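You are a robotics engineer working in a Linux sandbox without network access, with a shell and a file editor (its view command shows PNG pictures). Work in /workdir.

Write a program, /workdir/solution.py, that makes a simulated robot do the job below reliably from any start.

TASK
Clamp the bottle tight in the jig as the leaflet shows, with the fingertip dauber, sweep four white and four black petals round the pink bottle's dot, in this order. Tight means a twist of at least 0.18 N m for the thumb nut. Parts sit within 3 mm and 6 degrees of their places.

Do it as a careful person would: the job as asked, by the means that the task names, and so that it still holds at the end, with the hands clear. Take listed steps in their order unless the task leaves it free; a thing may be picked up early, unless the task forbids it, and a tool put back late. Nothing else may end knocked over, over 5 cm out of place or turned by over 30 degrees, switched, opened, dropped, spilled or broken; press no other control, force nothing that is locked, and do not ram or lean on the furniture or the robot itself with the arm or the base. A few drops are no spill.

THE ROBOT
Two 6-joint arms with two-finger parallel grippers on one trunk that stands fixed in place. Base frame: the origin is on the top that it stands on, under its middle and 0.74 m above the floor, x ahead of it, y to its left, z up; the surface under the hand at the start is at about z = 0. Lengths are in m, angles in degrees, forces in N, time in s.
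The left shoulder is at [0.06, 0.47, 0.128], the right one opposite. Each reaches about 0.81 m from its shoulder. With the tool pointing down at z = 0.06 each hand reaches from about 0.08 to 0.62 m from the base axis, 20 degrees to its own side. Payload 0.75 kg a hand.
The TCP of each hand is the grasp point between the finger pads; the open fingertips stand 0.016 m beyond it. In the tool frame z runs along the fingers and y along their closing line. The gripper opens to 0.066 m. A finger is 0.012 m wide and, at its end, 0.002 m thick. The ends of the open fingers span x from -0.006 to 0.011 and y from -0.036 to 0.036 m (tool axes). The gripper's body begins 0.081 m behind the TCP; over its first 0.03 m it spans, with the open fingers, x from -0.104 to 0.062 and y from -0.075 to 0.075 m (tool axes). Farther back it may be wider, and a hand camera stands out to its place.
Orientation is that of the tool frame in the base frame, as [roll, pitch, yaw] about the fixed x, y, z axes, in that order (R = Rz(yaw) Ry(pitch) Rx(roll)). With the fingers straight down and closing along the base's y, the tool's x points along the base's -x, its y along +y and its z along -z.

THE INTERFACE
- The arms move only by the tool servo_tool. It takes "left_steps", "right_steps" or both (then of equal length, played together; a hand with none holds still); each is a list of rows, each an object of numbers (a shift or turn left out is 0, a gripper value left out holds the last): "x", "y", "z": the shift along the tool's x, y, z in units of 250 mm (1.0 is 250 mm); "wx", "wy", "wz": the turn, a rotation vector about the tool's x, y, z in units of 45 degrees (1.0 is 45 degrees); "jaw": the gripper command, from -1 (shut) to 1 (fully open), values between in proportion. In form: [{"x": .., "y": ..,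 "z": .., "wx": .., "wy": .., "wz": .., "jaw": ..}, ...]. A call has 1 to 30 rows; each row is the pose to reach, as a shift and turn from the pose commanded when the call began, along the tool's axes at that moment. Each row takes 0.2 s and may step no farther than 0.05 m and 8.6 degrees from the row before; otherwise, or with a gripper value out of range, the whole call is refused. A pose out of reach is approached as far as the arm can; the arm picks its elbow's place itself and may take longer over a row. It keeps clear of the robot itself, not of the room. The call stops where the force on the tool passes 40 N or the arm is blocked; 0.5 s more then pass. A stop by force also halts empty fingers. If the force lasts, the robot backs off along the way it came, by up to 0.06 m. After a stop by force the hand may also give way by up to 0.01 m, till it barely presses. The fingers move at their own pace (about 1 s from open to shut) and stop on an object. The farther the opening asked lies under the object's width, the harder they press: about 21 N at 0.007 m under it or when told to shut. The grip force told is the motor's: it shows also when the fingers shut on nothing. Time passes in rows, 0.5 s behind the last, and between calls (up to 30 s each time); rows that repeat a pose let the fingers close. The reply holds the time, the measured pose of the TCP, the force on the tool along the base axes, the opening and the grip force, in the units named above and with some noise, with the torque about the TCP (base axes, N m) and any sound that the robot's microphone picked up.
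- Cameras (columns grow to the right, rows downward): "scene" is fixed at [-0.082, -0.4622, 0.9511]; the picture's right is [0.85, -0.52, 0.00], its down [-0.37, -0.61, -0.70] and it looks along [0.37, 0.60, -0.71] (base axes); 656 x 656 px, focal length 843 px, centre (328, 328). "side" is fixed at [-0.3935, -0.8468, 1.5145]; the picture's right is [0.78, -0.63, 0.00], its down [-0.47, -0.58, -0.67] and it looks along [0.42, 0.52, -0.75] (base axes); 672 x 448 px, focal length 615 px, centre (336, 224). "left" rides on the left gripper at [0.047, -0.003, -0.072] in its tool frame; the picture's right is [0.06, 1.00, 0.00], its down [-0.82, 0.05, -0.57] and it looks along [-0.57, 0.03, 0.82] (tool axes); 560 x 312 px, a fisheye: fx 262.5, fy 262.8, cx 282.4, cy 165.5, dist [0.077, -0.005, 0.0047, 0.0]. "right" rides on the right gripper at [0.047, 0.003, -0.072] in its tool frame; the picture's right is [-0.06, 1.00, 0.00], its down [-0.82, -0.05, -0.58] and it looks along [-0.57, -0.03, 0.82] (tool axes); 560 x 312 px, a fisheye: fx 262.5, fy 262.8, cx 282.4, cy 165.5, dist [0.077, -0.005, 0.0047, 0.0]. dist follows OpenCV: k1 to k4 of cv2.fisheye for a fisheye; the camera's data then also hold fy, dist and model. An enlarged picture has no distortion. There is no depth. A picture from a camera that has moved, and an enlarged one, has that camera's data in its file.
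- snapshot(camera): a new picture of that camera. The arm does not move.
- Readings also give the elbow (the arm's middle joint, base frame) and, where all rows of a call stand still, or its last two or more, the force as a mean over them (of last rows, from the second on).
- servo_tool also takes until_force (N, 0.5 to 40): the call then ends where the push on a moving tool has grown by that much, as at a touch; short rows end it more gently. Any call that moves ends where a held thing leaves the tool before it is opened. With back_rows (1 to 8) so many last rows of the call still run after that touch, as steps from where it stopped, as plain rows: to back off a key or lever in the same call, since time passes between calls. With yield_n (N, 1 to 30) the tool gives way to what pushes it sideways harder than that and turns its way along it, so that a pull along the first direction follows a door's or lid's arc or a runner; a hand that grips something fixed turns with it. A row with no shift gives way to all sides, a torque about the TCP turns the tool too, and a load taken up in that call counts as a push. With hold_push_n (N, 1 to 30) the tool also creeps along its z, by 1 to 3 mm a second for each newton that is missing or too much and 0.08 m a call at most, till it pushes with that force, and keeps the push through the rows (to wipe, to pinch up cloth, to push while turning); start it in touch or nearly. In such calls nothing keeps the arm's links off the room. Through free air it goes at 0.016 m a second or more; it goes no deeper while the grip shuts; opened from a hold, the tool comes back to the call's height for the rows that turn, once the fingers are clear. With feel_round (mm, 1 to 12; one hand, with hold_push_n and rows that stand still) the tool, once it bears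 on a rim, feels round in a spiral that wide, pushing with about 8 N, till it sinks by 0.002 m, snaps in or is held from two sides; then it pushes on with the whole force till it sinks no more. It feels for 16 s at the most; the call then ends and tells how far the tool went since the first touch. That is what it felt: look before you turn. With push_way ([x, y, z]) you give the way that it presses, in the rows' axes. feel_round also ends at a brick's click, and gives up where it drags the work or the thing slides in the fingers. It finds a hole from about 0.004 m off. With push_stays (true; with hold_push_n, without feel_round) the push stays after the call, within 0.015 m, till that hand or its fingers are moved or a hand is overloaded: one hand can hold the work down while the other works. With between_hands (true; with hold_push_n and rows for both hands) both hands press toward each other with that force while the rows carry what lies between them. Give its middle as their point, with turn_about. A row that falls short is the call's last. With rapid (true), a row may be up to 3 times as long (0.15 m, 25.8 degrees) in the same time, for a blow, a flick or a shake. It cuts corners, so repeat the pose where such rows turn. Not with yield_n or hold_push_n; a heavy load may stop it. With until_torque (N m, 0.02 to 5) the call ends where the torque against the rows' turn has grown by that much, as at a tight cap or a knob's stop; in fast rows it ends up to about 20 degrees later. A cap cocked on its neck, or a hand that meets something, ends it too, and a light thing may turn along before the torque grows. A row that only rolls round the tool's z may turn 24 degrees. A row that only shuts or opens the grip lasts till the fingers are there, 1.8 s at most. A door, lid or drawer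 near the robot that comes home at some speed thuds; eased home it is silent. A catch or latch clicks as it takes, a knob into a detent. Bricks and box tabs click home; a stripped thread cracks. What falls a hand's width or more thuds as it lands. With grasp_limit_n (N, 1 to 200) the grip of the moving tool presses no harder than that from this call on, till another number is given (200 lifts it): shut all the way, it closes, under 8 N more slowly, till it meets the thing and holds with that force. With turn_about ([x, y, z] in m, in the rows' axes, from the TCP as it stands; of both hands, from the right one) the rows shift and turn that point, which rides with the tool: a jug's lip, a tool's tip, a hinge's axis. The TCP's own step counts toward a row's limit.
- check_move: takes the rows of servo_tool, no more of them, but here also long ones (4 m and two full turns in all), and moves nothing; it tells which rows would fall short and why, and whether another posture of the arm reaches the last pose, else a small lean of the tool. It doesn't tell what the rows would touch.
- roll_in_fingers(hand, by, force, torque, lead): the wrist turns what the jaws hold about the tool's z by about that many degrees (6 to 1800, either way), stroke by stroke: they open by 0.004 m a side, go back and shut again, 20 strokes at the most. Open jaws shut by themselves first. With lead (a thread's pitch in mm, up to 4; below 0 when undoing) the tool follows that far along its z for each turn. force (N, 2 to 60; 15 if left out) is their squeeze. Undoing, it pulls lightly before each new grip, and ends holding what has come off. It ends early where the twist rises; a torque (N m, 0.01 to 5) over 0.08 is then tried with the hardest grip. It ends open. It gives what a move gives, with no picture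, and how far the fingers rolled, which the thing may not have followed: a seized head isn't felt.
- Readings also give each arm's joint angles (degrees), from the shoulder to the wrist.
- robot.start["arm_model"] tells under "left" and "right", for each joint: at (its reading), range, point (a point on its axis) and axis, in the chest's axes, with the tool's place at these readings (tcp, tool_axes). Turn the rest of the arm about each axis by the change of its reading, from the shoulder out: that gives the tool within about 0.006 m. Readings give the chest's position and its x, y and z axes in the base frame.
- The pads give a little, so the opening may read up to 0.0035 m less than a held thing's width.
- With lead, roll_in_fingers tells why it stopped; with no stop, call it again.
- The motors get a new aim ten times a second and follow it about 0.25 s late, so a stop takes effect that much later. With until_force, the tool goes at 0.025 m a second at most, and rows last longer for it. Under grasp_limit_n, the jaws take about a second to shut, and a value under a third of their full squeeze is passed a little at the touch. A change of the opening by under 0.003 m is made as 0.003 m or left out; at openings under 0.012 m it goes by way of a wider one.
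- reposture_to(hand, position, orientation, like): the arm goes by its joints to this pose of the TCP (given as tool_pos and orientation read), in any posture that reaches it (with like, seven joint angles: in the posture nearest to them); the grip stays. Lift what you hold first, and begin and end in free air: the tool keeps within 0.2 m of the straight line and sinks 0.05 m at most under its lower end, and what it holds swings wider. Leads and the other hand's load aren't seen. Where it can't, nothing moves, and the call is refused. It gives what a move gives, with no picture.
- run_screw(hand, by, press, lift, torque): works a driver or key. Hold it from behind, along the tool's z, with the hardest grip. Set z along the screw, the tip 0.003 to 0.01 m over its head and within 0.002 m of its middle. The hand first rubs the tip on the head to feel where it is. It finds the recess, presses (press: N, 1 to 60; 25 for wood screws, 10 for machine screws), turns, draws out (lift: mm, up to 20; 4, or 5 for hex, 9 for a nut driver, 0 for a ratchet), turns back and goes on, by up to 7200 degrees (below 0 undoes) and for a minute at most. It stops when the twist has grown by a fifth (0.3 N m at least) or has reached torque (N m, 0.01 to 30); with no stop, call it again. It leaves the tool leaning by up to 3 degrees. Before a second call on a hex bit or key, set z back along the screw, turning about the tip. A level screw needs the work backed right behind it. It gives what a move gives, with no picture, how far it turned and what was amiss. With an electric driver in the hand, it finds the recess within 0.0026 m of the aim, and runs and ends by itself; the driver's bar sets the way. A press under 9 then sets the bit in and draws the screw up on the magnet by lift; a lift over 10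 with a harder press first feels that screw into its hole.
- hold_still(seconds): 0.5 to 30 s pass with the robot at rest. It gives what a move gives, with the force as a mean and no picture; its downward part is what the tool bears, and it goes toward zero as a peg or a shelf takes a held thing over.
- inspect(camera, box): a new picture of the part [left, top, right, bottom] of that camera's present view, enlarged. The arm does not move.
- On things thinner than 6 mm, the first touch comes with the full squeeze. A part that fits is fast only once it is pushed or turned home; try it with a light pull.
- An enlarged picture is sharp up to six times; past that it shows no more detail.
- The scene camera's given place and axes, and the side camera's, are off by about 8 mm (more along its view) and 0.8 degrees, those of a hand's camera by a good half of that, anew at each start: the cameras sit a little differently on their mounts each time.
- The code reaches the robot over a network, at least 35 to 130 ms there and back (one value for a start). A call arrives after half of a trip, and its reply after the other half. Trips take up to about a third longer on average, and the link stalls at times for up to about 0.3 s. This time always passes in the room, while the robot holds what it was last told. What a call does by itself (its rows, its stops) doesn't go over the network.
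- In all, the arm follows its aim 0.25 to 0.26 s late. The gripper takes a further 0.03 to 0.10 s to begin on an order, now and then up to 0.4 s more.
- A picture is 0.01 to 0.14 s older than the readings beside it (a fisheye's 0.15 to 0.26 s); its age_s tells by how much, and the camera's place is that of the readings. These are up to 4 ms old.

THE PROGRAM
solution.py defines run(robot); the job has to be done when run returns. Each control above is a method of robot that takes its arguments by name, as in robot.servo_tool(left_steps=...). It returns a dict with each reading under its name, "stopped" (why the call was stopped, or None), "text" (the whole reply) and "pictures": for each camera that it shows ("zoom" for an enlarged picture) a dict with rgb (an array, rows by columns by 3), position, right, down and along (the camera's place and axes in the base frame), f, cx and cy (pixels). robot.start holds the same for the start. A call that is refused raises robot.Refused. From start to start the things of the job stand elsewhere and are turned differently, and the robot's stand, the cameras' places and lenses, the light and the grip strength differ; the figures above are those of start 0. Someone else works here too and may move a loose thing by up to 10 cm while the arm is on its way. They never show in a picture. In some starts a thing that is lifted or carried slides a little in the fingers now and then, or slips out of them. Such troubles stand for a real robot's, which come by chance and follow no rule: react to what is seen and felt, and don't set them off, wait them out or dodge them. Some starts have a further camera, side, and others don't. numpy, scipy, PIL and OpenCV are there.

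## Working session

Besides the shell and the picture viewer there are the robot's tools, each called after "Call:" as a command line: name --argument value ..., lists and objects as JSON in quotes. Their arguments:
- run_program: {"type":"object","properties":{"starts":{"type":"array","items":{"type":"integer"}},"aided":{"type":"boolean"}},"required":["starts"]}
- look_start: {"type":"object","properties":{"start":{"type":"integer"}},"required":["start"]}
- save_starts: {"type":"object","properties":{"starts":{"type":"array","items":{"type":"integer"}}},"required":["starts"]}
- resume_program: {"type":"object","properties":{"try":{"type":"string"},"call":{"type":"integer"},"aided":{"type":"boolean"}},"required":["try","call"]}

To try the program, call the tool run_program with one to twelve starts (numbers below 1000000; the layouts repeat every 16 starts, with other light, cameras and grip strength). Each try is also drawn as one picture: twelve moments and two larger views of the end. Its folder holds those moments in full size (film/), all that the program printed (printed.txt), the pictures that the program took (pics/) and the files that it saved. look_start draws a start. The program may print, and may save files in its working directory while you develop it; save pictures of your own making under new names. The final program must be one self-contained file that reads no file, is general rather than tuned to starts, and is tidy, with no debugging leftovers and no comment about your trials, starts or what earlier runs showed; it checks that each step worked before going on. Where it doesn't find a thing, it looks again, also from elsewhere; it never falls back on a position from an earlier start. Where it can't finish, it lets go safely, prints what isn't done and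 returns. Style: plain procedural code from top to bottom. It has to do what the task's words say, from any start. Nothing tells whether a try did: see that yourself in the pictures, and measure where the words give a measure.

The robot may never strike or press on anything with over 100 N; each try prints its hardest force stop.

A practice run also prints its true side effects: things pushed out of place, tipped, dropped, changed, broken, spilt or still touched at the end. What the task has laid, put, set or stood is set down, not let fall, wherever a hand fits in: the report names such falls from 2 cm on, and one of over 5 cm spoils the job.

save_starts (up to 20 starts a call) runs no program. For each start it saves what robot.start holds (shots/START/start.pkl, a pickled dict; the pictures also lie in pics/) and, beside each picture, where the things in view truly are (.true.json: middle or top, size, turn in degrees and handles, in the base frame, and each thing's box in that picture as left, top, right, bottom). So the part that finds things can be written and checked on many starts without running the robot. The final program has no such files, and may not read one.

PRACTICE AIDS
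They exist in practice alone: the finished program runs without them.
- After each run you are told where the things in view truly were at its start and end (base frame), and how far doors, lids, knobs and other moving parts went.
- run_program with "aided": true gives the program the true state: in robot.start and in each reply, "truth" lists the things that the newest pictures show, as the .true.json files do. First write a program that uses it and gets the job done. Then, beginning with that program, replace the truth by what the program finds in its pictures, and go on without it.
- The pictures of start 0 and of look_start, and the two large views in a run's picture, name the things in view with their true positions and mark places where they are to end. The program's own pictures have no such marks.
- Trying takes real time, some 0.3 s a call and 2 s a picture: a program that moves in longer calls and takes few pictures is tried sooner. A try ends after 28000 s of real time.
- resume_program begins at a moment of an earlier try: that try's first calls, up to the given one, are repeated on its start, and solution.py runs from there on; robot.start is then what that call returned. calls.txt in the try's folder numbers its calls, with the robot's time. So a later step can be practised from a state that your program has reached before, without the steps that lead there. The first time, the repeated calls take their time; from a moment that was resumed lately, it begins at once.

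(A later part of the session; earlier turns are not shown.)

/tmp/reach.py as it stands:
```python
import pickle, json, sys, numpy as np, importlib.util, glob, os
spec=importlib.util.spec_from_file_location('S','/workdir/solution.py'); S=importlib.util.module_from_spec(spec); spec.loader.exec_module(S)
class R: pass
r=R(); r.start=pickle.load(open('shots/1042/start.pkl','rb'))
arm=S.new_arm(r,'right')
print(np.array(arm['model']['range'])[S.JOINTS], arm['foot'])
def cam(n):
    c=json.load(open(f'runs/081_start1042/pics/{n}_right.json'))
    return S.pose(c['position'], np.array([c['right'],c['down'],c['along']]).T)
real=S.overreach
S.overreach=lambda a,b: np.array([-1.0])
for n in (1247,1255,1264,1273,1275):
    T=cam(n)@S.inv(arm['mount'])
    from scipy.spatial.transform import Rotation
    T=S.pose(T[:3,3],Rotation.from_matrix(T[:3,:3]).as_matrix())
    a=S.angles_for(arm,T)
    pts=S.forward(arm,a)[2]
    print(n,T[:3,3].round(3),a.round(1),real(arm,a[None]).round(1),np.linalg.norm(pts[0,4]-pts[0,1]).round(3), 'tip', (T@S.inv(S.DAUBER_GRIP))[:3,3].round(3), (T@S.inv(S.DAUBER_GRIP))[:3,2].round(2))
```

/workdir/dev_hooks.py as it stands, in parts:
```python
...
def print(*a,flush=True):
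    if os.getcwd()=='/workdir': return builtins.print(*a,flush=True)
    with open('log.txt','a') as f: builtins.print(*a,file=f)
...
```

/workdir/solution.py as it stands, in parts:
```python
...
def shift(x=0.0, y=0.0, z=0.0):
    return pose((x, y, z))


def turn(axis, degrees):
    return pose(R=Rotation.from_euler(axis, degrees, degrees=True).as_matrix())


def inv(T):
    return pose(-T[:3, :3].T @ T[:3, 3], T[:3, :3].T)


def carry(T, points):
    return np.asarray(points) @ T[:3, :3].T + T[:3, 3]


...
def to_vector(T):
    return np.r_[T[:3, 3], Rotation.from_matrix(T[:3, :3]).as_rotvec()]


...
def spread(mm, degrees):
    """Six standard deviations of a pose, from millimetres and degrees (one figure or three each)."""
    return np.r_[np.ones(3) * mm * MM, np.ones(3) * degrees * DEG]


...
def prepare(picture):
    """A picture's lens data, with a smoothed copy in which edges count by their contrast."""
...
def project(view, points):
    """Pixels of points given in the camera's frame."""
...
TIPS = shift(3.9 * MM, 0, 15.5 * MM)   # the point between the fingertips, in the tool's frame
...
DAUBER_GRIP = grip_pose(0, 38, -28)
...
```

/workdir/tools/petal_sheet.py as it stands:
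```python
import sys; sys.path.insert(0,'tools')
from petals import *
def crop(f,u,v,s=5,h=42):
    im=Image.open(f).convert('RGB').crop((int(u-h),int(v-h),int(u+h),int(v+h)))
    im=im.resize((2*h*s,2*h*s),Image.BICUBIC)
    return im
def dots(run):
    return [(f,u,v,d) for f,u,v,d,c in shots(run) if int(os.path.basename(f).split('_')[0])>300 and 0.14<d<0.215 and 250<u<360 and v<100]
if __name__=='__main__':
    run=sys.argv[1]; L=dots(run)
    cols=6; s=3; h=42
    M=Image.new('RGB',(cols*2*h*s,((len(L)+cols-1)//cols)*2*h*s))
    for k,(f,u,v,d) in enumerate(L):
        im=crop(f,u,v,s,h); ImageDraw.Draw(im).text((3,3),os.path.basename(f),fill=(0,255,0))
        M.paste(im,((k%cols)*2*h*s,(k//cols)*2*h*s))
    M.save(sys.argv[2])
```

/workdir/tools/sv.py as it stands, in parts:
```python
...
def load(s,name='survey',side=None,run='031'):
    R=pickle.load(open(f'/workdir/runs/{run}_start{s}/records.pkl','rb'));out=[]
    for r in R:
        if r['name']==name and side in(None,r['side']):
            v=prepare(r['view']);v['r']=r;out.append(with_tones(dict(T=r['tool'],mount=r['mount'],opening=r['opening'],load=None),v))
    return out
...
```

```bash
cd /workdir && cat src/h_handle.py
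```

```text
# ---------------------------------------------------------------- taking a part

RESTAGING = 15      # what it costs, in a grasp's plan, to set a part down once more
HOPELESS = 90       # the cost from which on a grasp is not tried
SPARE = 12          # how much wider than a part the fingers open, in millimetres


def grip_pose(x, z, pitch, tips=TIPS, across=0):
    """The tool in the frame of a part that it holds; unless turned across, its camera is on the part's +x side."""
    return shift(x * MM, 0, z * MM) @ turn("z", 180 + across) @ turn("y", pitch) @ DOWN @ inv(tips)


def crampedness(arm, room, things, tool, opening):
    """A cost for working at a tool pose: it grows as room runs out there, just above it and on the way in."""
    way = [angles_for(arm, T) for T in (tool, shift(z=0.025) @ tool, tool @ shift(z=-0.04))]
    if any(angles is None for angles in way):
        return np.inf
    room_left, wrist = clearance(arm, room, np.array(way), things, opening).min() / MM, abs(way[0][5])
    return 3 * max(10 - room_left, 0) + 10 * max(3 - room_left, 0) + wrist / 100 + max(wrist - 155, 0) / 2


def yaws_of(part):
    return range(0, 360, 30) if part["kind"] is NUT else (0, 180)


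def best_turn(arm, room, part, place, grip, opening):
    """The cost of putting a part in its place with this grip, and the turn of the part that keeps it lowest."""
    things = obstacles(arm, room, part)
    return min((crampedness(arm, room, things, place @ turn("z", yaw) @ grip, opening), yaw) for yaw in yaws_of(part))


def awkwardness(tool, opening):
    """A cost for the hand's lean and for nearing the table; it wants more room farther behind the fingertips."""
    points = hand_skin(round(opening))
    over_table = (carry(tool, points)[:, 2] + 0.12 * (points[:, 2] - TIPS[2, 3])).min() / MM
    return 0.2 * lean_of(tool) + 4 * max(lean_of(tool) - 53, 0) + 5 * max(1 - over_table, 0)


def best_posture(sort, grip, opening):
    """The cost of setting a part down out of this grip, and the posture to set it in: as near to upright as can be."""
    choices = [(40 * rank + awkwardness(posture @ turn("z", yaw) @ grip, opening), posture @ turn("z", yaw))
               for (rank, posture), yaw in product(enumerate(sort["postures"]), (0, 180))]
    return min(choices, key=lambda choice: choice[0])


def righting_grips(sort, lying):
    """The grips for a part that lies in this pose, the best first, each with its cost and the width that it closes on.

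    The hand leans one way to take the part and the other way to set it down, which turns the part by a quarter.
    """
    closing_lines, choices = {"x": turn("z", 90), "y": np.eye(4), "z": turn("x", 90)}, []
    for (x, z, axis, width), yaw, side, pitch in product(sort["holds"], (0, 180), (0, 180), np.arange(0, 360, 7.5)):
        place = turn("z", yaw) @ shift(x * MM, 0, z * MM)
        tips = place @ closing_lines[axis] @ turn("z", side) @ turn("y", pitch) @ DOWN
        if lean_of(lying @ tips) < 62 and abs((lying @ tips)[2, 1]) < 0.35:
            for depth in (6, 2):
                grip = tips @ shift(z=depth * MM) @ inv(TIPS)
                sight = 0.15 * lean_of(lying @ grip @ turn("y", -35))
                cost = awkwardness(lying @ grip, width + SPARE) + best_posture(sort, grip, width + SPARE)[0]
                choices.append((cost + sight + 6 - depth, grip, width))
    return sorted(choices, key=lambda choice: choice[0])


def plan_righting(arm, room, part):
    """Chooses how to take a fallen part. Returns a plan as plan_grasp does."""
    best, things = (2 * HOPELESS, part, None, 0), obstacles(arm, room, part)
    for cost, grip, width in righting_grips(part["kind"], part["pose"]):
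        if cost < best[0]:
            cramped = max(crampedness(arm, room, things, part["pose"] @ grip @ shift(z=back), width + SPARE)
                          for back in (0, -0.03))
            if cramped < HOPELESS / 2 and cost + 2 * cramped < best[0]:
                best = cost + 2 * cramped, part, grip, width
    debug("righting", where(room, part["pose"]), "%.1f" % best[0], best[3], best[2] is not None and (lean_of(part["pose"] @ best[2]), lean_of(best_posture(part["kind"], best[2], best[3] + SPARE)[1] @ best[2])))
    return best


def plan_grasp(arm, room, part, place):
    """Chooses how to take a part so that there is room for the hand here and, if possible, at its place.

    Turns the part's frame to suit. Returns the plan's cost, the part, the grip (None if there is none) and the width
    that it closes on.
    """
    if has_fallen(part):
        return plan_righting(arm, room, part)
    grips, things = part["kind"]["grips"], obstacles(arm, room, part)
    cants = (0,) if part["pose"][2, 3] > 2 * MM else (0, 8, -8, 15, -15, 22, -22, 28, -28)
    choices = sorted((k * 1.5 + abs(pitch) * 0.2 + abs(cant) * 0.6, k, pitch, cant)
                     for k, pitch, cant in product(range(len(grips)), (0, 10, -10, 20, -20, 30, -30), cants))
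    best, put_costs = (HOPELESS, 0, None, 0), {}
    for cost, k, pitch, cant in choices:
        if cost > best[0]:
            break
        x, z, across, width = grips[k]
        grip = grip_pose(x, z, pitch, across=across) @ TIPS @ turn("x", cant) @ inv(TIPS)
        if not cant and (k, pitch) not in put_costs:
            put_costs[k, pitch] = min(best_turn(arm, room, part, place, grip, width + SPARE)[0], 2 * RESTAGING)
        cost += RESTAGING if cant else put_costs[k, pitch]
        for yaw in yaws_of(part) if cost < best[0] else ():
            total = cost + crampedness(arm, room, things, part["pose"] @ turn("z", yaw) @ grip, width + SPARE)
            if total < best[0]:
                best = total, yaw, grip, width
                chosen = k, pitch, cant  # debug
    cost, yaw, grip, width = best
    debug("grasp", where(room, part["pose"])[[0, 1, 5]], "%.1f" % cost, yaw, chosen if cost < HOPELESS else None)
    part["pose"] = part["pose"] @ turn("z", yaw)
    return cost, part, grip, width


def plan_way_to(arm, room, parts, place):
    """The plan for the handiest of these parts or, if all are hemmed in, for a loose neighbour that is in the way."""
    plans = [plan_grasp(arm, room, part, place) for part in parts]
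    plan = min(plans, key=lambda plan: (plan[2] is None, plan[0]))
    if plan[2] is not None:
        return plan
    points = np.array([carry(part["pose"], part["kind"]["skin"]) for part in parts])
    others = [other for other in obstacles(arm, room, *parts)
              if "kind" in other and other["kind"]["grips"] and not other.get("fitted")]
    for other in sorted(others, key=lambda other: distance_to([other], points).min()):
        plan = plan_grasp(arm, room, other, place)
        if plan[2] is not None and distance_to([other], points).min() < 0.04:
            return plan
    raise Failed("there is no room to take the " + parts[0]["kind"]["name"])


def come_to_part(arm, room, parts, place):
    """Brings the open hand over one of these parts, or one in their way. Returns it, its grip and its width there."""
    for _ in range(3):
        _, part, grip, width = plan_way_to(arm, room, parts, place)
        set_opening(arm, width + SPARE, 4)
        travel(arm, room, part["pose"] @ grip @ shift(z=-0.06))
        view = snapshot(arm)
        if sight_part(arm, room, part, view):
            return part, grip, width
        if not sight_part(arm, room, part, view, 18, 25, askew=True):
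            break
    forget(room, part)
    raise Failed("the %s is not where it was" % part["kind"]["name"])


def rise_clear(arm, room):
    """Raises the hand until it, or what it holds, is clear of everything, as far as there is room above."""
    for _ in range(8):
        points = carry(hand_pose(arm), cargo_of(arm) if arm["load"] else hand_skin(round(arm["opening"])))
        high_enough = points[:, 2].min() > (0.02 if arm["load"] else 0.11)
        if high_enough and distance_to(obstacles(arm, room), points[None])[0] > 0.006:
            return
        above = angles_for(arm, shift(z=0.02) @ hand_pose(arm))
        if above is None:
            return
        here, higher = clearance(arm, room, np.array([arm["angles"], above]), [], arm["opening"])
        if higher < min(here - MM, 4 * MM):
            return
        glide(arm, shift(z=0.02) @ hand_pose(arm), 8, rest=0)
        if arm["load"]:
            sight_load(arm, room, snapshot(arm))


def take(arm, room, parts, place):
    """Takes up one of these parts, or one in their way, and measures how it sits in the fingers."""
    part, grip, width = come_to_part(arm, room, parts, place)
    name = part["kind"]["name"]
    settle(arm, part["pose"] @ grip @ shift(z=-0.06), (2, 1.5, 5), 1.0)
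    glide(arm, part["pose"] @ grip @ shift(z=-0.012), 10)
    if not sight_part(arm, room, part, snapshot(arm), 2, 2):
        forget(room, part)
        raise Failed("the %s is not where it was" % name)
    settle(arm, part["pose"] @ grip @ shift(z=-0.012), (2, 1.5, 5), 1.0)
    glide(arm, part["pose"] @ grip, 10)
    settle(arm, part["pose"] @ grip, (1.0, 1.0, 1.5), 1.0)
    debug("settled", gap(part["pose"] @ grip, hand_pose(arm)))
    if np.linalg.norm(to_vector(inv(part["pose"] @ grip) @ hand_pose(arm))[:3]) > 5 * MM:
        raise Failed("the hand does not get to the " + name)
    arm["grip"] = inv(hand_pose(arm)) @ part["pose"]
    set_opening(arm, 0, 3)
    debug("closed", arm["opening"], arm["reply"][arm["side"] + "_grip_force"])
    if not width - 5 < arm["opening"] < width + 6:
        forget(room, part)
        raise Failed("the fingers missed the " + name)
    arm["load"] = part
    sight_load(arm, room, snapshot(arm))
    glide(arm, shift(z=0.03) @ hand_pose(arm), 8)
    sight_load(arm, room, snapshot(arm))
    rise_clear(arm, room)


# ---------------------------------------------------------------- setting a part down

BEARING = 8.0      # the upward force that shows a part to bear on something; the joints' friction reads as half of it


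def off_place(arm, place):
    """How far the held part is from a place, in that place's axes."""
    return to_vector(inv(place) @ hand_pose(arm) @ arm["grip"])


def ease_down(arm, place, guided):
    """Lowers the held part toward a place in small steps that also mend its line, until it bears on something.

    From so many millimetres above the place on, it is guided by its slot or stud and has some play.
    """
    play_in_slot, last = spread(1.2, 1.0), np.inf
    for _ in range(160):
        off = off_place(arm, place)
        stalled = off[2] > last - 0.4 * MM
        if arm["force"][2] > (BEARING if stalled else BEARING + 5) or off[2] < -2.5 * MM:
            break
        if off[2] < (guided - 3) * MM:
            stray = off - off.clip(-play_in_slot, play_in_slot)
            down = 2.0 * MM if np.abs(stray[:2]).max() < 0.7 * MM else 0.7 * MM
        else:
            stray = off
            down = 1.5 * MM if np.abs(off[:2]).max() < 0.5 * MM else 0.4 * MM
        aim, last = off - stray * [0.5, 0.5, 0, 0.6, 0.6, 0.6] - [0, 0, down, 0, 0, 0], off[2]
        glide(arm, place @ from_vector(aim) @ inv(arm["grip"]), rest=0)
    debug("eased", show(off), arm["force"])


def push_down(arm, force, rows, **options):
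    play(arm, [{}] * rows, hold_push_n=force, push_way=(-hand_pose(arm)[2, :3]).tolist(), **options)


def draw_back(arm, height):
    """Draws the fingers back along their length until their tips are above a height."""
    for _ in range(4):
        tips = hand_pose(arm) @ TIPS
        if tips[2, 3] < height:
            glide(arm, hand_pose(arm) @ shift(z=(height + 0.008 - tips[2, 3]) / tips[2, 2]), 12)


def let_go(arm, spare=SPARE + 1):
    """Opens the fingers and draws them back until they are clear of the part."""
    part, arm["load"] = arm["load"], None
    part["pose"] = hand_pose(arm) @ arm["grip"]
    set_opening(arm, arm["opening"] + spare, 3)
    draw_back(arm, carry(part["pose"], part["kind"]["skin"])[:, 2].max() + 0.02)


def free_spot(arm, room, posture):
    """The roomiest place on the table near by where the held part can be set in a posture and be taken again."""
    sort, here = arm["load"]["kind"], hand_pose(arm)[:3, 3]
    things, opening = obstacles(arm, room), min(round(arm["opening"]) + 30, FULL_OPENING)
    tool = posture @ inv(arm["grip"])
    next_grip = grip_pose(*sort["grips"][0][:2], 0) if posture[2, 2] > 0.9 else righting_grips(sort, posture)[0][1]
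    spots = np.array([pose(arm["foot"]) @ turn("z", bearing) @ shift(radius) @ turn("z", yaw) for bearing, radius, yaw
                      in product(range(-79, 10, 6), np.arange(0.22, 0.37, 0.02), range(0, 360, 45))])
    hands = [carry(T, hand_skin(opening)[::6]) for T in (tool, posture @ next_grip)]
    cloud = np.concatenate([carry(posture, sort["skin"])] + hands)
    merits = distance_to(things + room["walls"], np.array([carry(spot, cloud) for spot in spots]))
    best = np.inf, None
    for count, k in enumerate(np.argsort(0.03 * np.linalg.norm(spots[:, :3, 3] - here, axis=1) - merits)[:300]):
        cost = sum(crampedness(arm, room, things, spots[k] @ T, opening)
                   for T in (tool, tool @ shift(z=-0.06), posture @ next_grip))
        best = min(best, (cost, k), key=lambda choice: choice[0])
        if best[0] < count / 10:
            break
    debug("spot cost", best[0], count, merits[best[1]] if best[1] is not None else None)
    if best[0] > HOPELESS:
        raise Failed("there is no free spot for the " + sort["name"])
    return spots[best[1]]


def set_aside(arm, room):
    """Sets the held part on a free spot of the table: upright, or as near to that as the grip allows."""
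    part = arm["load"]
    posture = best_posture(part["kind"], inv(arm["grip"]), arm["opening"] + SPARE)[1]
    spot = free_spot(arm, room, posture)
    debug("set aside at", where(room, spot), 180 - lean_of(posture), lean_of(posture @ inv(arm["grip"])))
    travel(arm, room, shift(z=0.03) @ spot @ posture @ inv(arm["grip"]))
    for height in (0.02, 0.006):
        sight_load(arm, room, snapshot(arm))
        settle(arm, shift(z=height) @ spot, (4, 4, 2), 1.0, point=arm["grip"] @ inv(posture))
    push_down(arm, 3, 8)
    debug("down", gap(spot, hand_pose(arm) @ arm["grip"] @ inv(posture)))
    let_go(arm)
    spot = part["pose"] @ inv(posture)
    part["pose"] = shift(*spot[:2, 3]) @ turn("z", heading(spot)) @ posture


def good_hold(arm, room, place, leeway=1.0):
    """Whether the held part, as it now sits between the fingers, can be put in a place."""
    grip = arm["grip"]
    cost = crampedness(arm, room, obstacles(arm, room, arm["load"]), place @ inv(grip), arm["opening"] + SPARE)
    debug("hold", cost, grip[:3, 2], grip[:3, 3] / MM)
    return max(cost / (2 * RESTAGING), abs(grip[1, 2]) / np.sin(7 * DEG), lean_of(grip) / 36) < leeway


def fetch(arm, room, sort, place):
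    """Takes a part of a sort with a grip that suits its place, if need be by way of a free spot.

    Returns the part's turn at that place.
    """
    parts = loose(room, sort)
    for _ in range(6):
        if not arm["load"]:
            take(arm, room, parts, place)
        if arm["load"]["kind"] is sort:
            parts = [arm["load"]]
            _, yaw = best_turn(arm, room, arm["load"], place, inv(arm["grip"]), arm["opening"] + SPARE)
            if good_hold(arm, room, place @ turn("z", yaw)):
                return turn("z", yaw)
        set_aside(arm, room)
    raise Failed("the hand gets no good hold of the " + sort["name"])


# ---------------------------------------------------------------- putting a part into the jig

def look_at_both(arm, room):
    """Measures the held part and the jig in one picture."""
    view = snapshot(arm)
    sight_load(arm, room, view)
    sight_jig(arm, room, view)
    keep("both", view, hand_pose(arm) @ arm["mount"], [room["jig"]], own_blockers(arm, hand_pose(arm)) + [p for p in room["parts"] if p is not arm["load"]])


def look_at_seated(arm, room, part):
    """Measures a part that the hand has let go of, if need be from higher up."""
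    for mm in (2, 4, 8):
        view = snapshot(arm)
        sight_jig(arm, room, view)
        if sight_part(arm, room, part, view, mm, mm, mm / 2, askew=True):
            return
        glide(arm, shift(z=0.02) @ hand_pose(arm))
    forget(room, part)
    raise Failed("the %s is not seen in its place" % part["kind"]["name"])


def is_seated(off):
    """Whether a part that is so far off its place sits in it; the limits allow for what the camera may be off."""
    return np.linalg.norm(off[:2]) < 2.5 * MM and abs(off[2]) < 4.5 * MM and np.linalg.norm(off[3:]) < 5 * DEG


def put_in(arm, room, place, mouth):
    """Lowers the held part into its place in the jig, whose slot or stud begins mouth millimetres higher.

    Where the part bears on the rim, it feels round for its way in; failing that, it is lifted off and lined up again.
    Each miss turns it in the fingers, so after two it is set aside, to be taken anew.
    """
    part, guided = arm["load"], min(mouth, SHANK_TOP - place[2, 3] / MM)
    travel(arm, room, shift(z=(mouth + 22) * MM) @ place @ inv(arm["grip"]))
    for _ in range(2):
        look_at_both(arm, room)
        if not good_hold(arm, room, place, 1.3):
            raise Failed("the %s has turned in the fingers" % part["kind"]["name"])
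        settle(arm, shift(z=(mouth + 7) * MM) @ place, point=arm["grip"])
        look_at_both(arm, room)
        ease_down(arm, place, guided)
        if off_place(arm, place)[2] > 3 * MM:
            push_down(arm, 3, 5, feel_round=3)
            debug("felt", show(off_place(arm, place)), arm["force"], arm["reply"]["stopped"])
            ease_down(arm, place, guided)
        look_at_both(arm, room)
        off = off_place(arm, place)
        debug("seen", show(off))
        if np.linalg.norm(off[:2]) < 4 * MM and abs(off[2]) < 4.5 * MM:
            let_go(arm)
            part["pose"] = place
            return
        glide(arm, shift(z=(mouth + 18) * MM - off[2]) @ hand_pose(arm), 5)
    sight_load(arm, room, snapshot(arm))
    set_aside(arm, room)
    raise Failed("the %s does not go into its place" % part["kind"]["name"])


def fit_part(arm, room, sort, seat, mouth):
    """Puts a part of a sort on its seat in the jig, unless it is there already, sees that it sits, and returns it."""
    place = room["jig"]["pose"] @ pose(np.array(seat) * MM)
    part = min(loose(room, sort), key=lambda part: np.linalg.norm(part["pose"][:2, 3] - place[:2, 3]))
    if not arm["load"] and not has_fallen(part) and np.linalg.norm(part["pose"][:2, 3] - place[:2, 3]) < 0.015:
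        grip = grip_pose(*sort["grips"][0][:2], 0)
        part["pose"] = place = place @ turn("z", best_turn(arm, room, part, place, grip, arm["opening"])[1])
        travel(arm, room, place @ grip @ shift(z=-0.07))
        look_at_seated(arm, room, part)
    if arm["load"] or not is_seated(to_vector(inv(place) @ part["pose"])):
        place = place @ fetch(arm, room, sort, place)
        part = arm["load"]
        part["pose"] = place      # should it leave the fingers near by, it is first looked for there
        put_in(arm, room, place, mouth)
        look_at_seated(arm, room, part)
    debug("SEATED", sort["name"], gap(place, part["pose"]))
    if not is_seated(to_vector(inv(place) @ part["pose"])):
        raise Failed("the %s does not sit right" % sort["name"])
    part["fitted"] = True
    return part


# ---------------------------------------------------------------- the bottle

CORNER = shift(8.5 * MM, 0, 15 * MM)   # the fingertips' corner, about which the pinched bottle swivels
NECK_PINCH = -28.0
AXIS = 72.5                            # the height of the bottle's axis in the jig
SETTLES_BACK = 0.7                     # how far the bottle goes toward its base as its neck comes down into the rest


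def laid(jig, tilt):
    """The bottle's pose when it lies on the far saddle with its neck raised by so many degrees."""
    forward_by = 0.6 * max(tilt - 7, 0)
    return (jig["pose"] @ shift(0, (forward_by - 111) * MM, (AXIS + tilt / 15) * MM) @ turn("z", -90) @ turn("y", tilt)
            @ shift(-111 * MM))


def pinched_at(arm):
    """The place (x, z) of the fingertips' corner on the held bottle, in millimetres."""
    return (inv(arm["grip"]) @ CORNER)[[0, 2], 3] / MM


def pinch_neck(arm, bottle, grip):
    settle(arm, bottle["pose"] @ grip, (1.5, 1.0, 1.5), 1.0)
    set_opening(arm, 0, 3)
    debug("closed", arm["opening"])
    if not 36 < arm["opening"] < 56:
        raise Failed("the fingers missed the bottle's neck")
    arm["load"], arm["grip"] = bottle, inv(hand_pose(arm)) @ bottle["pose"]


def take_bottle(arm, room, bottle):
    """The body is wider than the grip: the leaning hand pinches the neck, whose end then bears on the palm."""
    grip = grip_pose(NECK_PINCH, 0, 45, CORNER)
    set_opening(arm, FULL_OPENING, 4)
    travel(arm, room, shift(z=0.08) @ bottle["pose"] @ grip)
    for rise, mm in ((0.03, 6), (0.006, 3)):
        view = snapshot(arm)
        sight_jig(arm, room, view)
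        if not sight_part(arm, room, bottle, view, mm, mm / 2):
            raise Failed("the bottle is not where it was")
        glide(arm, shift(z=rise) @ bottle["pose"] @ grip, 10)
    pinch_neck(arm, bottle, grip)
    arm["grip"] = inv(grip_pose(NECK_PINCH - 1.5, 0, 58, CORNER))
    glide(arm, shift(z=0.075) @ bottle["pose"] @ shift(0.008) @ grip, 6)
    debug("lifted", arm["opening"])
    glide(arm, shift(z=0.13) @ bottle["pose"] @ shift(0.008) @ grip, 8)
    sight_load(arm, room, snapshot(arm))
    debug("held", arm["opening"], pinched_at(arm))


def lay_bottle(arm, room):
    """Sets the bottle's base into the far saddle, then lowers its neck while the hand comes upright."""
    jig, bottle = room["jig"], arm["load"]
    bottle["pose"] = laid(jig, 0)      # should it leave the fingers, it is first looked for there
    glide(arm, shift(z=0.035) @ laid(jig, 20) @ inv(arm["grip"]), 12)
    look_at_both(arm, room)
    settle(arm, shift(z=0.012) @ laid(jig, 20), (2, 2, 3), 1.0, point=arm["grip"])
    debug("over", show(off_place(arm, laid(jig, 20))), arm["opening"], pinched_at(arm))
    pinch, pitch = pinched_at(arm), np.arcsin(arm["grip"][2, 0]) / DEG
    path = [laid(jig, 20 - 11 * s ** 1.5) @ grip_pose(*pinch, pitch + (18 - pitch) * s, CORNER)
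            for s in np.linspace(0, 1, 20)]
    follow(arm, inv(hand_pose(arm)) @ np.array([shift(z=0.008) @ path[0], shift(z=0.004) @ path[0]] + path))
    arm["grip"] = inv(grip_pose(*pinch, 18, CORNER))
    for tilt, ahead in ((7, 0), (3.5, 1.2), (0.8, 1.2)):
        look_at_both(arm, room)
        debug("low", tilt, show(off_place(arm, laid(jig, 0))), arm["opening"], pinched_at(arm))
        grip = grip_pose(*pinched_at(arm), 8 + tilt, CORNER)
        settle(arm, laid(jig, tilt) @ shift(-ahead * MM) @ grip @ CORNER, (1, 1, 2), 1.5, tries=8, point=CORNER)
        arm["grip"] = inv(grip)
    debug("down", show(off_place(arm, laid(jig, 0))), arm["opening"], arm["force"])
    push_down(arm, 3, 5)
    debug("pushed", show(off_place(arm, laid(jig, 0))), arm["opening"])
    let_go(arm, 15)
    bottle["pose"] = laid(jig, 0)


def sight_laid_bottle(arm, room, bottle):
    """Looks across the jig at the bottle, which may also lie aslant. Returns how far it is from its place."""
    place = laid(room["jig"], 0)
    travel(arm, room, aimed(arm, carry(place, [-0.1, 0, 0]), 0.2, heading(room["jig"]["pose"]) + 180, 10))
    view = snapshot(arm)
    sight_jig(arm, room, view)
    bottle["pose"] = place
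    record("laid", arm, view, room=pickle.dumps(room))
    if not sight_part(arm, room, bottle, view, 5, 0.5, 0.3, 0.7, askew=True):
        forget(room, bottle)
        raise Failed("the bottle is not seen in the jig")
    return to_vector(inv(place) @ bottle["pose"])


def shift_bottle(arm, room, bottle, place):
    """Shifts the laid bottle to a place near by. Its neck is raised for that, as the saddles would else only rock."""
    grip = grip_pose(-50, 0, -8, CORNER)
    set_opening(arm, 58, 2)
    travel(arm, room, bottle["pose"] @ grip @ shift(z=-0.055))
    sight_jig(arm, room, snapshot(arm))
    glide(arm, bottle["pose"] @ grip, 8)
    pinch_neck(arm, bottle, grip)
    held, goal = hand_pose(arm) @ CORNER, (place @ inv(arm["grip"]) @ CORNER)[:3, 3]
    raised = max(held[2, 3], goal[2] + 5 * MM)
    for point in ([*held[:2, 3], raised], [*goal[:2], raised], goal + [0, 0, 1.5 * MM]):
        settle(arm, pose(point, held[:3, :3]), (0.5, 2, 1.5), 3, tries=8, point=CORNER)
        debug("slid", (hand_pose(arm) @ CORNER)[:3, 3] / MM - goal / MM, arm["force"]);truth(arm["robot"], "pink")
    push_down(arm, 3, 5)
    let_go(arm, 15)


def centre_bottle(arm, room, bottle):
    """Sees to it that the bottle lies midway between the end stops."""
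    for limit in (1.2, 1.2, 1.2, 1.6, 1.6, 2.0):
        off = sight_laid_bottle(arm, room, bottle)
        debug("bottle off", show(off));truth(arm["robot"], "pink")
        if abs(off[0]) < limit * MM and is_seated(off) and abs(off[4]) < 2 * DEG:
            return
        shift_bottle(arm, room, bottle, laid(room["jig"], 0) @ shift(-SETTLES_BACK * MM))
    raise Failed("the bottle does not lie midway between the end stops")


def fit_bottle(arm, room):
    """Lays the bottle into the saddles and the neck rest, unless it lies there already, and centres it."""
    bottle = loose(room, BOTTLE)[0]
    if not arm["load"] and not covers(room["jig"], bottle["pose"][:3, 3], 0):
        take_bottle(arm, room, bottle)
    if arm["load"]:
        lay_bottle(arm, room)
    centre_bottle(arm, room, bottle)
    bottle["fitted"] = True
```

```bash
cd /workdir && cat > /tmp/swiv.py <<'EOF'
import sys; sys.path.insert(0,'/workdir/tools')
from petal_sheet import *
import importlib.util, pickle
spec=importlib.util.spec_from_file_location('S','/workdir/solution.py'); S=importlib.util.module_from_spec(spec); spec.loader.exec_module(S)
for run in sys.argv[1:]:
    tops=[]
    for f,u,v,d in dots(run):
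        im=cv2.imread(f).astype(float)
        col=cv2.GaussianBlur(im,(0,0),1)[:120,262:292]
        green=(col[...,1]>col[...,2]*1.12)&(col[...,1]>col[...,0]*1.05)
        rows=np.flatnonzero(green.sum(1)>=8)
        tops.append(int(rows[0]) if len(rows) else -1)
    print(run[-4:],tops)
EOF
python3 /tmp/swiv.py runs/081_start* runs/074_start159 runs/071_start159 runs/065_start55; cat > /tmp/swiv2.py <<'EOF'
exec(open('/tmp/reach.py').read().split('def cam')[0])
view=S.prepare(r.start['pictures']['right'])
for sw in (10,5,0,-5,-10,-15,-20,-25):
    grip=S.TIPS@S.shift(0,0,-0.004)@S.turn('y',sw)@S.shift(0,0,0.004)@S.inv(S.TIPS)@S.inv(S.DAUBER_GRIP)
    C=S.inv(arm['mount'])@grip
    print(sw, round(S.to_vector(S.DAUBER_GRIP@grip)[4]/S.DEG,1), S.project(view,S.carry(C,np.array([[0,0,0],[0,0,.003],[0.008,0,.012],[0,0,-.010],[0,0,-.017],[0,0,-.029],[-.02,0,-.029],[-.02,0,-.010]])))[:,1].round())
EOF
python3 /tmp/swiv2.py; grep -n -A8 "^def holder_shape\|^def dauber_shape\|^def handle_shape" src/b_shapes.py
```

```text
1008 [77, 77, 77, 77, 75, 75, 74, 73, 73, 72, 72, 72, 72, 71, 71, 70, 70]
1025 [73, 73, 73, 73, 69, 69, 69, 68, 68, 67, 68, 67, 66, 66, 66, 65, 64, 64]
1042 [58, 58, 58, 58, 53, 49, 48, 42, 42, 39, 39, 38, 39, 39, 33, 30, 31]
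1059 [56, 56, 57, 57, 56, 56, 56, 56, 56, 55, 55, 55, 55, 55, 54, 54, 54]
1076 [69, 69, 69, 67, 66, 64, 63, 63, 63, 58, 58, 55, 55, 54, 48, 48, 48]
1093 [76, 76, 76, 76, 76, 76, 76, 75, 75, 75, 75, 75, 75, 73, 74, 73, 74, 73, 73, 73, 73]
1110 [77, 77, 77, 77, 76, 76, 76, 76, 76, 74, 74, 74, 74, 74, 72, 71, 72]
1127 [60, 60, 57, 56, 56, 56, 56, 56, 56, 54, 55, 55, 55, 51, 50, 49, 49]
1144 [75, 75, 76, 75, 75, 73, 73, 73, 73, 71, 72, 71, 71, 71, 71, 70, 71]
1161 [79, 79, 80, 79, 79, 78, 78, 78, 78, 77, 77, 77, 77, 77, 77, 77, 77]
1178 [67, 67, 68, 67, 64, 60, 57, 57, 56, 54, 54, 52, 51, 49, 47, 47, 47]
1195 [70, 70, 69, 69, 69, 69, 69, 69, 69, 64, 65, 65, 65, 60, 59, 55, 55]
t159 [68, 68, 68, 68, 65, 65, 64, 64, 64, 63, 63, 63, 62, 61, 61, 61, 60]
t159 [72, 71, 72, 72, 69, 69, 67, 67, 68, 66, 67, 66, 64, 64, 57, 56, 57]
rt55 [63, 63, 63, 61, 57, 53, 53, 53, 53, 52, 52, 51, 51, 51, 48, 48, 44]
[[-175.  175.]
 [-104.   70.]
 [   2.  178.]
 [-175.  175.]
 [-105.  126.]
 [-175.  175.]] [ 0.06   -0.4702  0.    ]
10 -10.0 [46. 51. 55. 30. 20.  4. 32. 58.]
5 -5.0 [52. 57. 59. 38. 28. 14. 42. 67.]
0 0.0 [58. 63. 62. 45. 37. 24. 53. 75.]
-5 5.0 [65. 69. 66. 53. 45. 34. 63. 84.]
-10 10.0 [71. 75. 71. 61. 54. 44. 73. 92.]
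-15 15.0 [ 78.  81.  75.  69.  63.  53.  83. 101.]
-20 20.0 [ 85.  87.  80.  77.  71.  63.  94. 109.]
-25 25.0 [ 92.  94.  85.  85.  80.  73. 104. 118.]
152:def dauber_shape():
153-    """The dauber stands on its tip."""
154-    foam = [(6 - 6 * np.cos(a), 6 * np.sin(a)) for a in np.linspace(0.05, np.pi / 2, 8)] + [(12, 6)]
155-    profiles = (foam, ((12, 8), (89, 8), (92, 6)))
156-    return shape([ring(0, 0, 12, 8, 36)], [turned((0, 0, 0), (0, 0, 1), profile, -0.25) for profile in profiles],
157-                 [lathe((0, 0, 0), (0, 0, 1), profile, 1.0) for profile in profiles])
158-
159-
160:def handle_shape():
161-    """What shows of the dauber above its block."""
162-    profile = ((32, 8), (89, 8), (92, 6))
163-    return shape([ring(0, 0, 92, 6.5)], [turned((0, 0, 0), (0, 0, 1), profile)], [lathe((0, 0, 0), (0, 0, 1), profile)])
164-
165-
166:def holder_shape():
167-    uprights = [stroke((x, y, 0), (x, y, 34)) for x in (22.5, -22.5) for y in (22.5, -22.5)]
168-    return shape([rectangle(0, 45, 45, 34), rectangle(0, 45, 45, 0), ring(0, 0, 34, 9.1)] + uprights,
169-                 [block((-22.5, 22.5), (-22.5, 22.5), (0, 34))])
170-
171-
172-def kind(name, shape_of_part, colour, grips=(), height=0.0, falls=(), holds=()):
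173-    """A sort of part.
174-
```

```bash
cd /workdir && python3 - <<'EOF'
import pickle,glob,numpy as np,sys,json
import importlib.util
spec=importlib.util.spec_from_file_location('S','/workdir/solution.py'); S=importlib.util.module_from_spec(spec); spec.loader.exec_module(S)
np.set_printoptions(precision=1,suppress=True,linewidth=200)
for f in sorted(glob.glob('/workdir/runs/0[6-8]*/records.pkl')):
    try: R=pickle.load(open(f,'rb'))
    except Exception as e: continue
    G=[r for r in R if r['name']=='w']
    if len(G)>10:
        D=np.array([S.to_vector(S.DAUBER_GRIP@r['grip'])/S.spread(1,1) for r in G])
        v=[S.project(r['view'],(S.inv(r['mount'])@r['grip'])[None,:3,3])[0,1] for r in (G[0],G[-1])]
        print(f.split('/')[-2],'first',D[0,[0,2,4]],'last',D[-1,[0,2,4]],'max |tip| %.1f'%np.linalg.norm(D[:,:3],axis=1).max(),'tip row',np.array(v))
EOF
grep -h "grip_force\|^closed" runs/074_start*/log.txt | awk '{print $NF}' | head -0; sed -n 1,60p src/g_find.py | head -80
```

```text
065_start44 first [-2.1  0.5  1.4] last [ 0.5  0.7 -1.9] max |tip| 2.3 tip row [62.  57.8]
065_start45 first [-5.4 -0.1  4.1] last [-0.3 -6.  -1.8] max |tip| 6.1 tip row [80.8 64.8]
065_start46 first [-4.2 -1.7  2.8] last [-2.2 -9.4  0.1] max |tip| 9.7 tip row [63.6 50.9]
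065_start49 first [-5.5  0.2  5.7] last [-3.8 -2.5  3.7] max |tip| 5.6 tip row [68.4 62. ]
065_start52 first [-3.   0.4 -0.8] last [ 1.6 -6.7 -5.9] max |tip| 6.9 tip row [66.4 48.3]
065_start53 first [-9.  -0.8  8.5] last [-3.2 -6.   1.1] max |tip| 9.1 tip row [82.4 67.1]
065_start55 first [-4.3  1.4  2.9] last [ 5.7 -2.7 -9.2] max |tip| 6.3 tip row [60.4 37. ]
065_start56 first [-2.4 -0.1 -1.1] last [ 4.1 -7.3 -8.8] max |tip| 8.3 tip row [60.4 40.1]
065_start57 first [-1.6 -0.2  0.9] last [-0.  -0.3 -1.2] max |tip| 1.7 tip row [56.  53.2]
065_start58 first [-0.8 -1.2 -0.5] last [ 0.2 -2.4 -1.7] max |tip| 2.4 tip row [51.7 48.4]
065_start59 first [-4.2  0.2  2.1] last [ 0.1  0.1 -3.1] max |tip| 4.2 tip row [60.2 53.2]
071_start104 first [-1.3  1.4  0.8] last [ 0.9  1.4 -2.1] max |tip| 2.0 tip row [64.1 60.4]
071_start106 first [-4.7 -2.6  2.4] last [ 1.5 -7.7 -4.6] max |tip| 8.5 tip row [63.3 46.6]
071_start107 first [-1.6 -0.6 -0. ] last [ 0.3 -0.6 -2.3] max |tip| 1.8 tip row [57.8 54.7]
071_start116 first [-8.   1.9  7. ] last [ 2.7  2.6 -6.9] max |tip| 9.1 tip row [76.1 60.2]
071_start159 first [-10.5  -0.1   9.2] last [ 2.9  0.8 -6.8] max |tip| 10.8 tip row [70.  48.4]
071_start161 first [-8.9  1.1  9.7] last [ 2.4 -6.4 -4. ] max |tip| 9.2 tip row [78.9 51.6]
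071_start164 first [-4.6 -1.1  5. ] last [ 0.7 -1.1 -1.8] max |tip| 4.9 tip row [58.9 49.7]
071_start176 first [-1.9  1.6 -0.3] last [ 1.6  2.  -4.7] max |tip| 2.6 tip row [71.5 66.5]
071_start45 first [-2.2 -0.5  1.4] last [  2.6 -11.4  -4.3] max |tip| 11.7 tip row [75.4 53.1]
071_start54 first [-5.8  0.8  4.5] last [-3.8 -9.4  2. ] max |tip| 10.3 tip row [60.8 43.4]
071_start55 first [-4.3 -0.5  4.3] last [-0.1 -4.9 -1.1] max |tip| 5.1 tip row [57.9 44.7]
071_start60 first [-0.8 -0.8 -0.8] last [  4.5 -10.8  -6.7] max |tip| 11.7 tip row [63.4 40.3]
074_start106 first [-6.6 -0.6  3.2] last [ 1.4 -8.4 -5.2] max |tip| 9.7 tip row [68.9 45.7]
074_start107 first [-4.8  0.9  3.8] last [-2.4  0.8  0.5] max |tip| 4.9 tip row [64.7 61. ]
074_start116 first [-3.2  0.2  2.7] last [ 0.8  0.3 -2.8] max |tip| 3.4 tip row [66.5 60.1]
074_start159 first [-5.8  0.2  1.9] last [ 3.1  2.7 -8.8] max |tip| 5.8 tip row [62.8 50.9]
074_start200 first [-4.5 -1.   2.5] last [ 0.6 -7.1 -3.3] max |tip| 7.2 tip row [67.6 51.1]
074_start201 first [-4.3 -0.8  0.3] last [-2.7 -1.  -1.5] max |tip| 4.6 tip row [66.2 63.2]
074_start202 first [-9.   0.5  8.7] last [-2.6 -7.2  0.7] max |tip| 9.8 tip row [75.7 55.2]
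074_start203 first [-1.  -4.5 -2.1] last [  3.8 -16.4  -7.1] max |tip| 17.0 tip row [62.6 41. ]

# ---------------------------------------------------------------- finding the jig and calibrating on it

CELL = 0.003
MAP_X, MAP_Y = np.meshgrid(np.arange(-0.1, 0.8, CELL), np.arange(-0.8, 0.8, CELL))


def shown_at(view, image, points):
    """An image's values where these points of the room lie in its view, and which of them it shows."""
    points = carry(inv(view["camera"]), points)
    pixels = project(view, points)
    shown = in_frame(view, pixels) & (unit(points)[..., 2] > 0.4) & (sample(view["open"], pixels) > 0)
    return sample(image, pixels), shown


def level(z):
    return np.stack([MAP_X, MAP_Y, np.full_like(MAP_X, z)], -1)


def share(views, images, points):
    """The mean of the images' values at points, over the views that show them; a lone view counts less."""
    values, shown = map(np.array, zip(*[shown_at(view, image, points) for view, image in zip(views, images)]))
    return (values * shown).sum(0) / (shown.sum(0) + 0.3)


def find_flat(views, shape_of_thing, allowed=True):
    """The pose on the table at which the long edges of a flat thing's top suit the pictures best."""
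    heights, counts = np.unique(shape_of_thing["edges"][:, 2], return_counts=True)
    edges = shape_of_thing["edges"][shape_of_thing["edges"][:, 2] == heights[counts.argmax()]][::4]
    laid_out = [shown_at(view, view["image"], level(edges[0, 2])) for view in views]
    maps = sum(edge_maps({"image": image}, 1) * shown for image, shown in laid_out)
    maps = maps / (sum(shown for _, shown in laid_out) + 0.3)
    border = int(np.linalg.norm(edges[:, :2], axis=1).max() / CELL) + 2
    maps = np.pad(np.float32(maps * allowed), ((0, 0), (border, border), (border, border)))
    rows, columns = MAP_X.shape
    results = []
    for yaw in range(0, 360, 2):
        R = turn("z", yaw)[:3, :3]
        cells, along = np.round(edges[:, :3] @ R.T / CELL).astype(int) + border, edges[:, 3:] @ R.T
        bins = np.round(np.arctan2(-along[:, 0], along[:, 1]) * 8 / np.pi).astype(int) % 8
        merit = sum(maps[k, v:v + rows, u:u + columns] for k, (u, v, _) in zip(bins, cells))
        best = np.unravel_index(merit.argmax(), merit.shape)
        results.append((merit[best], shift(MAP_X[best], MAP_Y[best]) @ turn("z", yaw)))
    return max(results, key=lambda result: result[0])[1]


def find_jig(robot):
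    """The jig as one of the fixed cameras shows it."""
    for camera in [name for name in ("scene", "side") if name in robot.start["pictures"]] * 2:
        view = prepare(robot.snapshot(camera=camera)["pictures"][camera])
        jig = placed(jig_shape(), find_flat([view], jig_shape()), (30, 30, 0), (0, 0, 3))
        fit([view], view["told"], [jig], doubt=np.diag(spread(8, 0.8) ** 2))
        debug("jig by", camera, jig["match"], jig["pose"][:3, 3] / MM, heading(jig["pose"]))
        if jig["match"] > 0.55:
            return placed(jig["shape"], jig["pose"])
    raise Failed("the jig was not found")


def jig_views(arm, room):
    """Joint angles at which the hand is above the jig and sees many of its edges, each with their number."""
```

```bash
cd /workdir && python3 - <<'EOF'
import json,glob,numpy as np
rows=[]
for f in glob.glob('shots/*/pics/000_right.json'):
    c=json.load(open(f)); th=np.radians(28); k=c['dist']
    rows.append(c['cy']-c['fy']*th*(1+k[0]*th**2+k[1]*th**4))
print(len(rows),np.percentile(rows,[0,5,50,95,100]).round(1))
import pickle,importlib.util
spec=importlib.util.spec_from_file_location('S','/workdir/solution.py'); S=importlib.util.module_from_spec(spec); spec.loader.exec_module(S)
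out=[]
for f in sorted(glob.glob('/workdir/runs/0[6-8]*/records.pkl')):
    try: R=pickle.load(open(f,'rb'))
    except Exception as e: continue
    G=[r for r in R if r['name']=='w']
    if len(G)>10:
        A=[np.degrees(np.arctan2(-t[1],t[2])) for t in [(S.inv(r['mount'])@r['grip'])[:3,3] for r in G]]
        out.append('%s %.0f-%.1f'%(f.split('/')[-2],A[0],max(A)))
print('; '.join(out))
EOF
cat tools/p3.py | head -40; cat tools/ed.py; grep "=====" runs/074_start203/log.txt | tail -16; grep -n "^def loose" -A4 src/*.py;  grep -n "^def forget" -A6 src/*.py
```

```text
117 [34.7 34.7 34.7 34.7 34.7]
065_start44 22-23.2; 065_start45 18-21.7; 065_start46 22-24.7; 065_start49 21-22.3; 065_start52 21-25.2; 065_start53 18-21.2; 065_start55 23-27.5; 065_start56 23-26.9; 065_start57 24-24.2; 065_start58 24-25.2; 065_start59 23-24.2; 071_start104 22-22.6; 071_start106 22-25.6; 071_start107 23-23.8; 071_start116 19-22.7; 071_start159 21-25.2; 071_start161 19-24.5; 071_start164 23-24.9; 071_start176 20-21.4; 071_start45 19-24.2; 071_start54 23-26.2; 071_start55 23-25.9; 071_start60 22-26.9; 074_start106 21-25.7; 074_start107 22-22.5; 074_start116 21-22.7; 074_start159 22-24.6; 074_start200 21-24.6; 074_start201 21-22.2; 074_start202 19-23.8; 074_start203 22-26.7
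exec(open('/workdir/dev.py').read());exec(open('/workdir/tools/common.py').read())
import json,time
def truth_of(n):
    T={}
    for f in glob.glob(f'shots/{n}/pics/*.true.json'):
        d=json.load(open(f))
        for t in (d if isinstance(d,list) else d.get('things',d.get('truth'))): T[(t['name'],tuple(t['centre']))]=t
    return list(T.values())
import io,contextlib
for n in range(16):
    R=Fake(n);R.start['truth']=truth_of(n);arm=new_arm(R,'left')
    jig=placed(jig_shape(),TRUE_JIG);room=dict(jig=jig);truth_room(R,room);J=TRUE_JIG;out=[];t0=time.time()
    for k,x,y,z in((SADDLE,0,-105,6),(SADDLE,0,-15,6),(STOP,0,-154,6),(STOP,0,154,6),(REST,0,90,18),(BOTTLE,0,0,72),(BAR,0,90,92),(NUT,36,90,106),(NUT,-36,90,106)):
        part=[p for p in room['parts'] if p['kind'] is k and 'done' not in p][0];place=J@shift(x*MM,y*MM,z*MM)
        if k is BOTTLE: place=place@turn('z',-90)
        else:
            b=io.StringIO()
            with contextlib.redirect_stdout(b):
                try: plan_grasp(arm,room,part,place)
                except Failed as e: print('FAIL')
            v=b.getvalue().replace('grasp','').replace('[','').replace(']','').split()
            if 'FAIL' in v or float(v[0])>8: out.append(k['name'].split()[-1][:3]+'(%d,%d):'%tuple(part['pose'][:2,3]/MM)+','.join(x.rstrip('.') for x in v))
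        part['pose']=place;part['done']=1
    print(n,'%.0fs'%(time.time()-t0),' '.join(out),flush=True)
class Ed:
    def __init__(s,p): s.p='/workdir/src/'+p;s.s=open(s.p).read()
    def rep(s,a,b,new):
        i=s.s.index(a);s.s=s.s[:i]+new+(s.s[s.s.index(b,i+1):] if b else '');s.save()
    def sub(s,a,b):
        assert s.s.count(a)==1,(s.s.count(a),a)
        s.s=s.s.replace(a,b);s.save()
    def add(s,t): s.s+=t;s.save()
    def save(s): open(s.p,'w').write(s.s)
===== 17 fasten  attempt 0 call 724 t 952.2
===== 18 fasten  attempt 0 call 820 t 1078.9
===== 19 go_home attempt 0 call 849 t 1108.4
===== 20 find_tools attempt 0 call 850 t 1111.6
===== 21 paint_petal white 15.3 -5 95 attempt 0 call 860 t 1122.6
===== 22 paint_petal white 15.3 185 85 attempt 0 call 924 t 1202.8
===== 23 paint_petal white 15.3 175 275 attempt 0 call 974 t 1258.7
===== 24 paint_petal white 15.3 5 -95 attempt 0 call 1023 t 1313.6
===== 25 paint_petal black 13.3 -50 50 attempt 0 call 1075 t 1370.4
===== 26 paint_petal black 13.3 130 230 attempt 0 call 1129 t 1428.0
===== 27 paint_petal black 13.3 140 40 attempt 0 call 1182 t 1485.4
===== 28 paint_petal black 13.3 220 320 attempt 0 call 1235 t 1542.5
===== 29 put_dauber_back attempt 0 call 1291 t 1601.8
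===== 30 put_dauber_back attempt 1 call 1515 t 1781.4
===== 31 go_home attempt 0 call 1596 t 1849.1
===== END call 1597 t 1855.7
src/g_survey.py:241:def loose(room, sort):
src/g_survey.py-242-    """The parts of a sort that are not yet fitted."""
src/g_survey.py-243-    parts = [part for part in room["parts"] if part["kind"] is sort and not part.get("fitted")]
src/g_survey.py-244-    if not parts:
src/g_survey.py-245-        raise Failed("the %s is not found" % sort["name"])
src/g_survey.py:249:def forget(room, part):
src/g_survey.py-250-    room["parts"] = [other for other in room["parts"] if other is not part]
```

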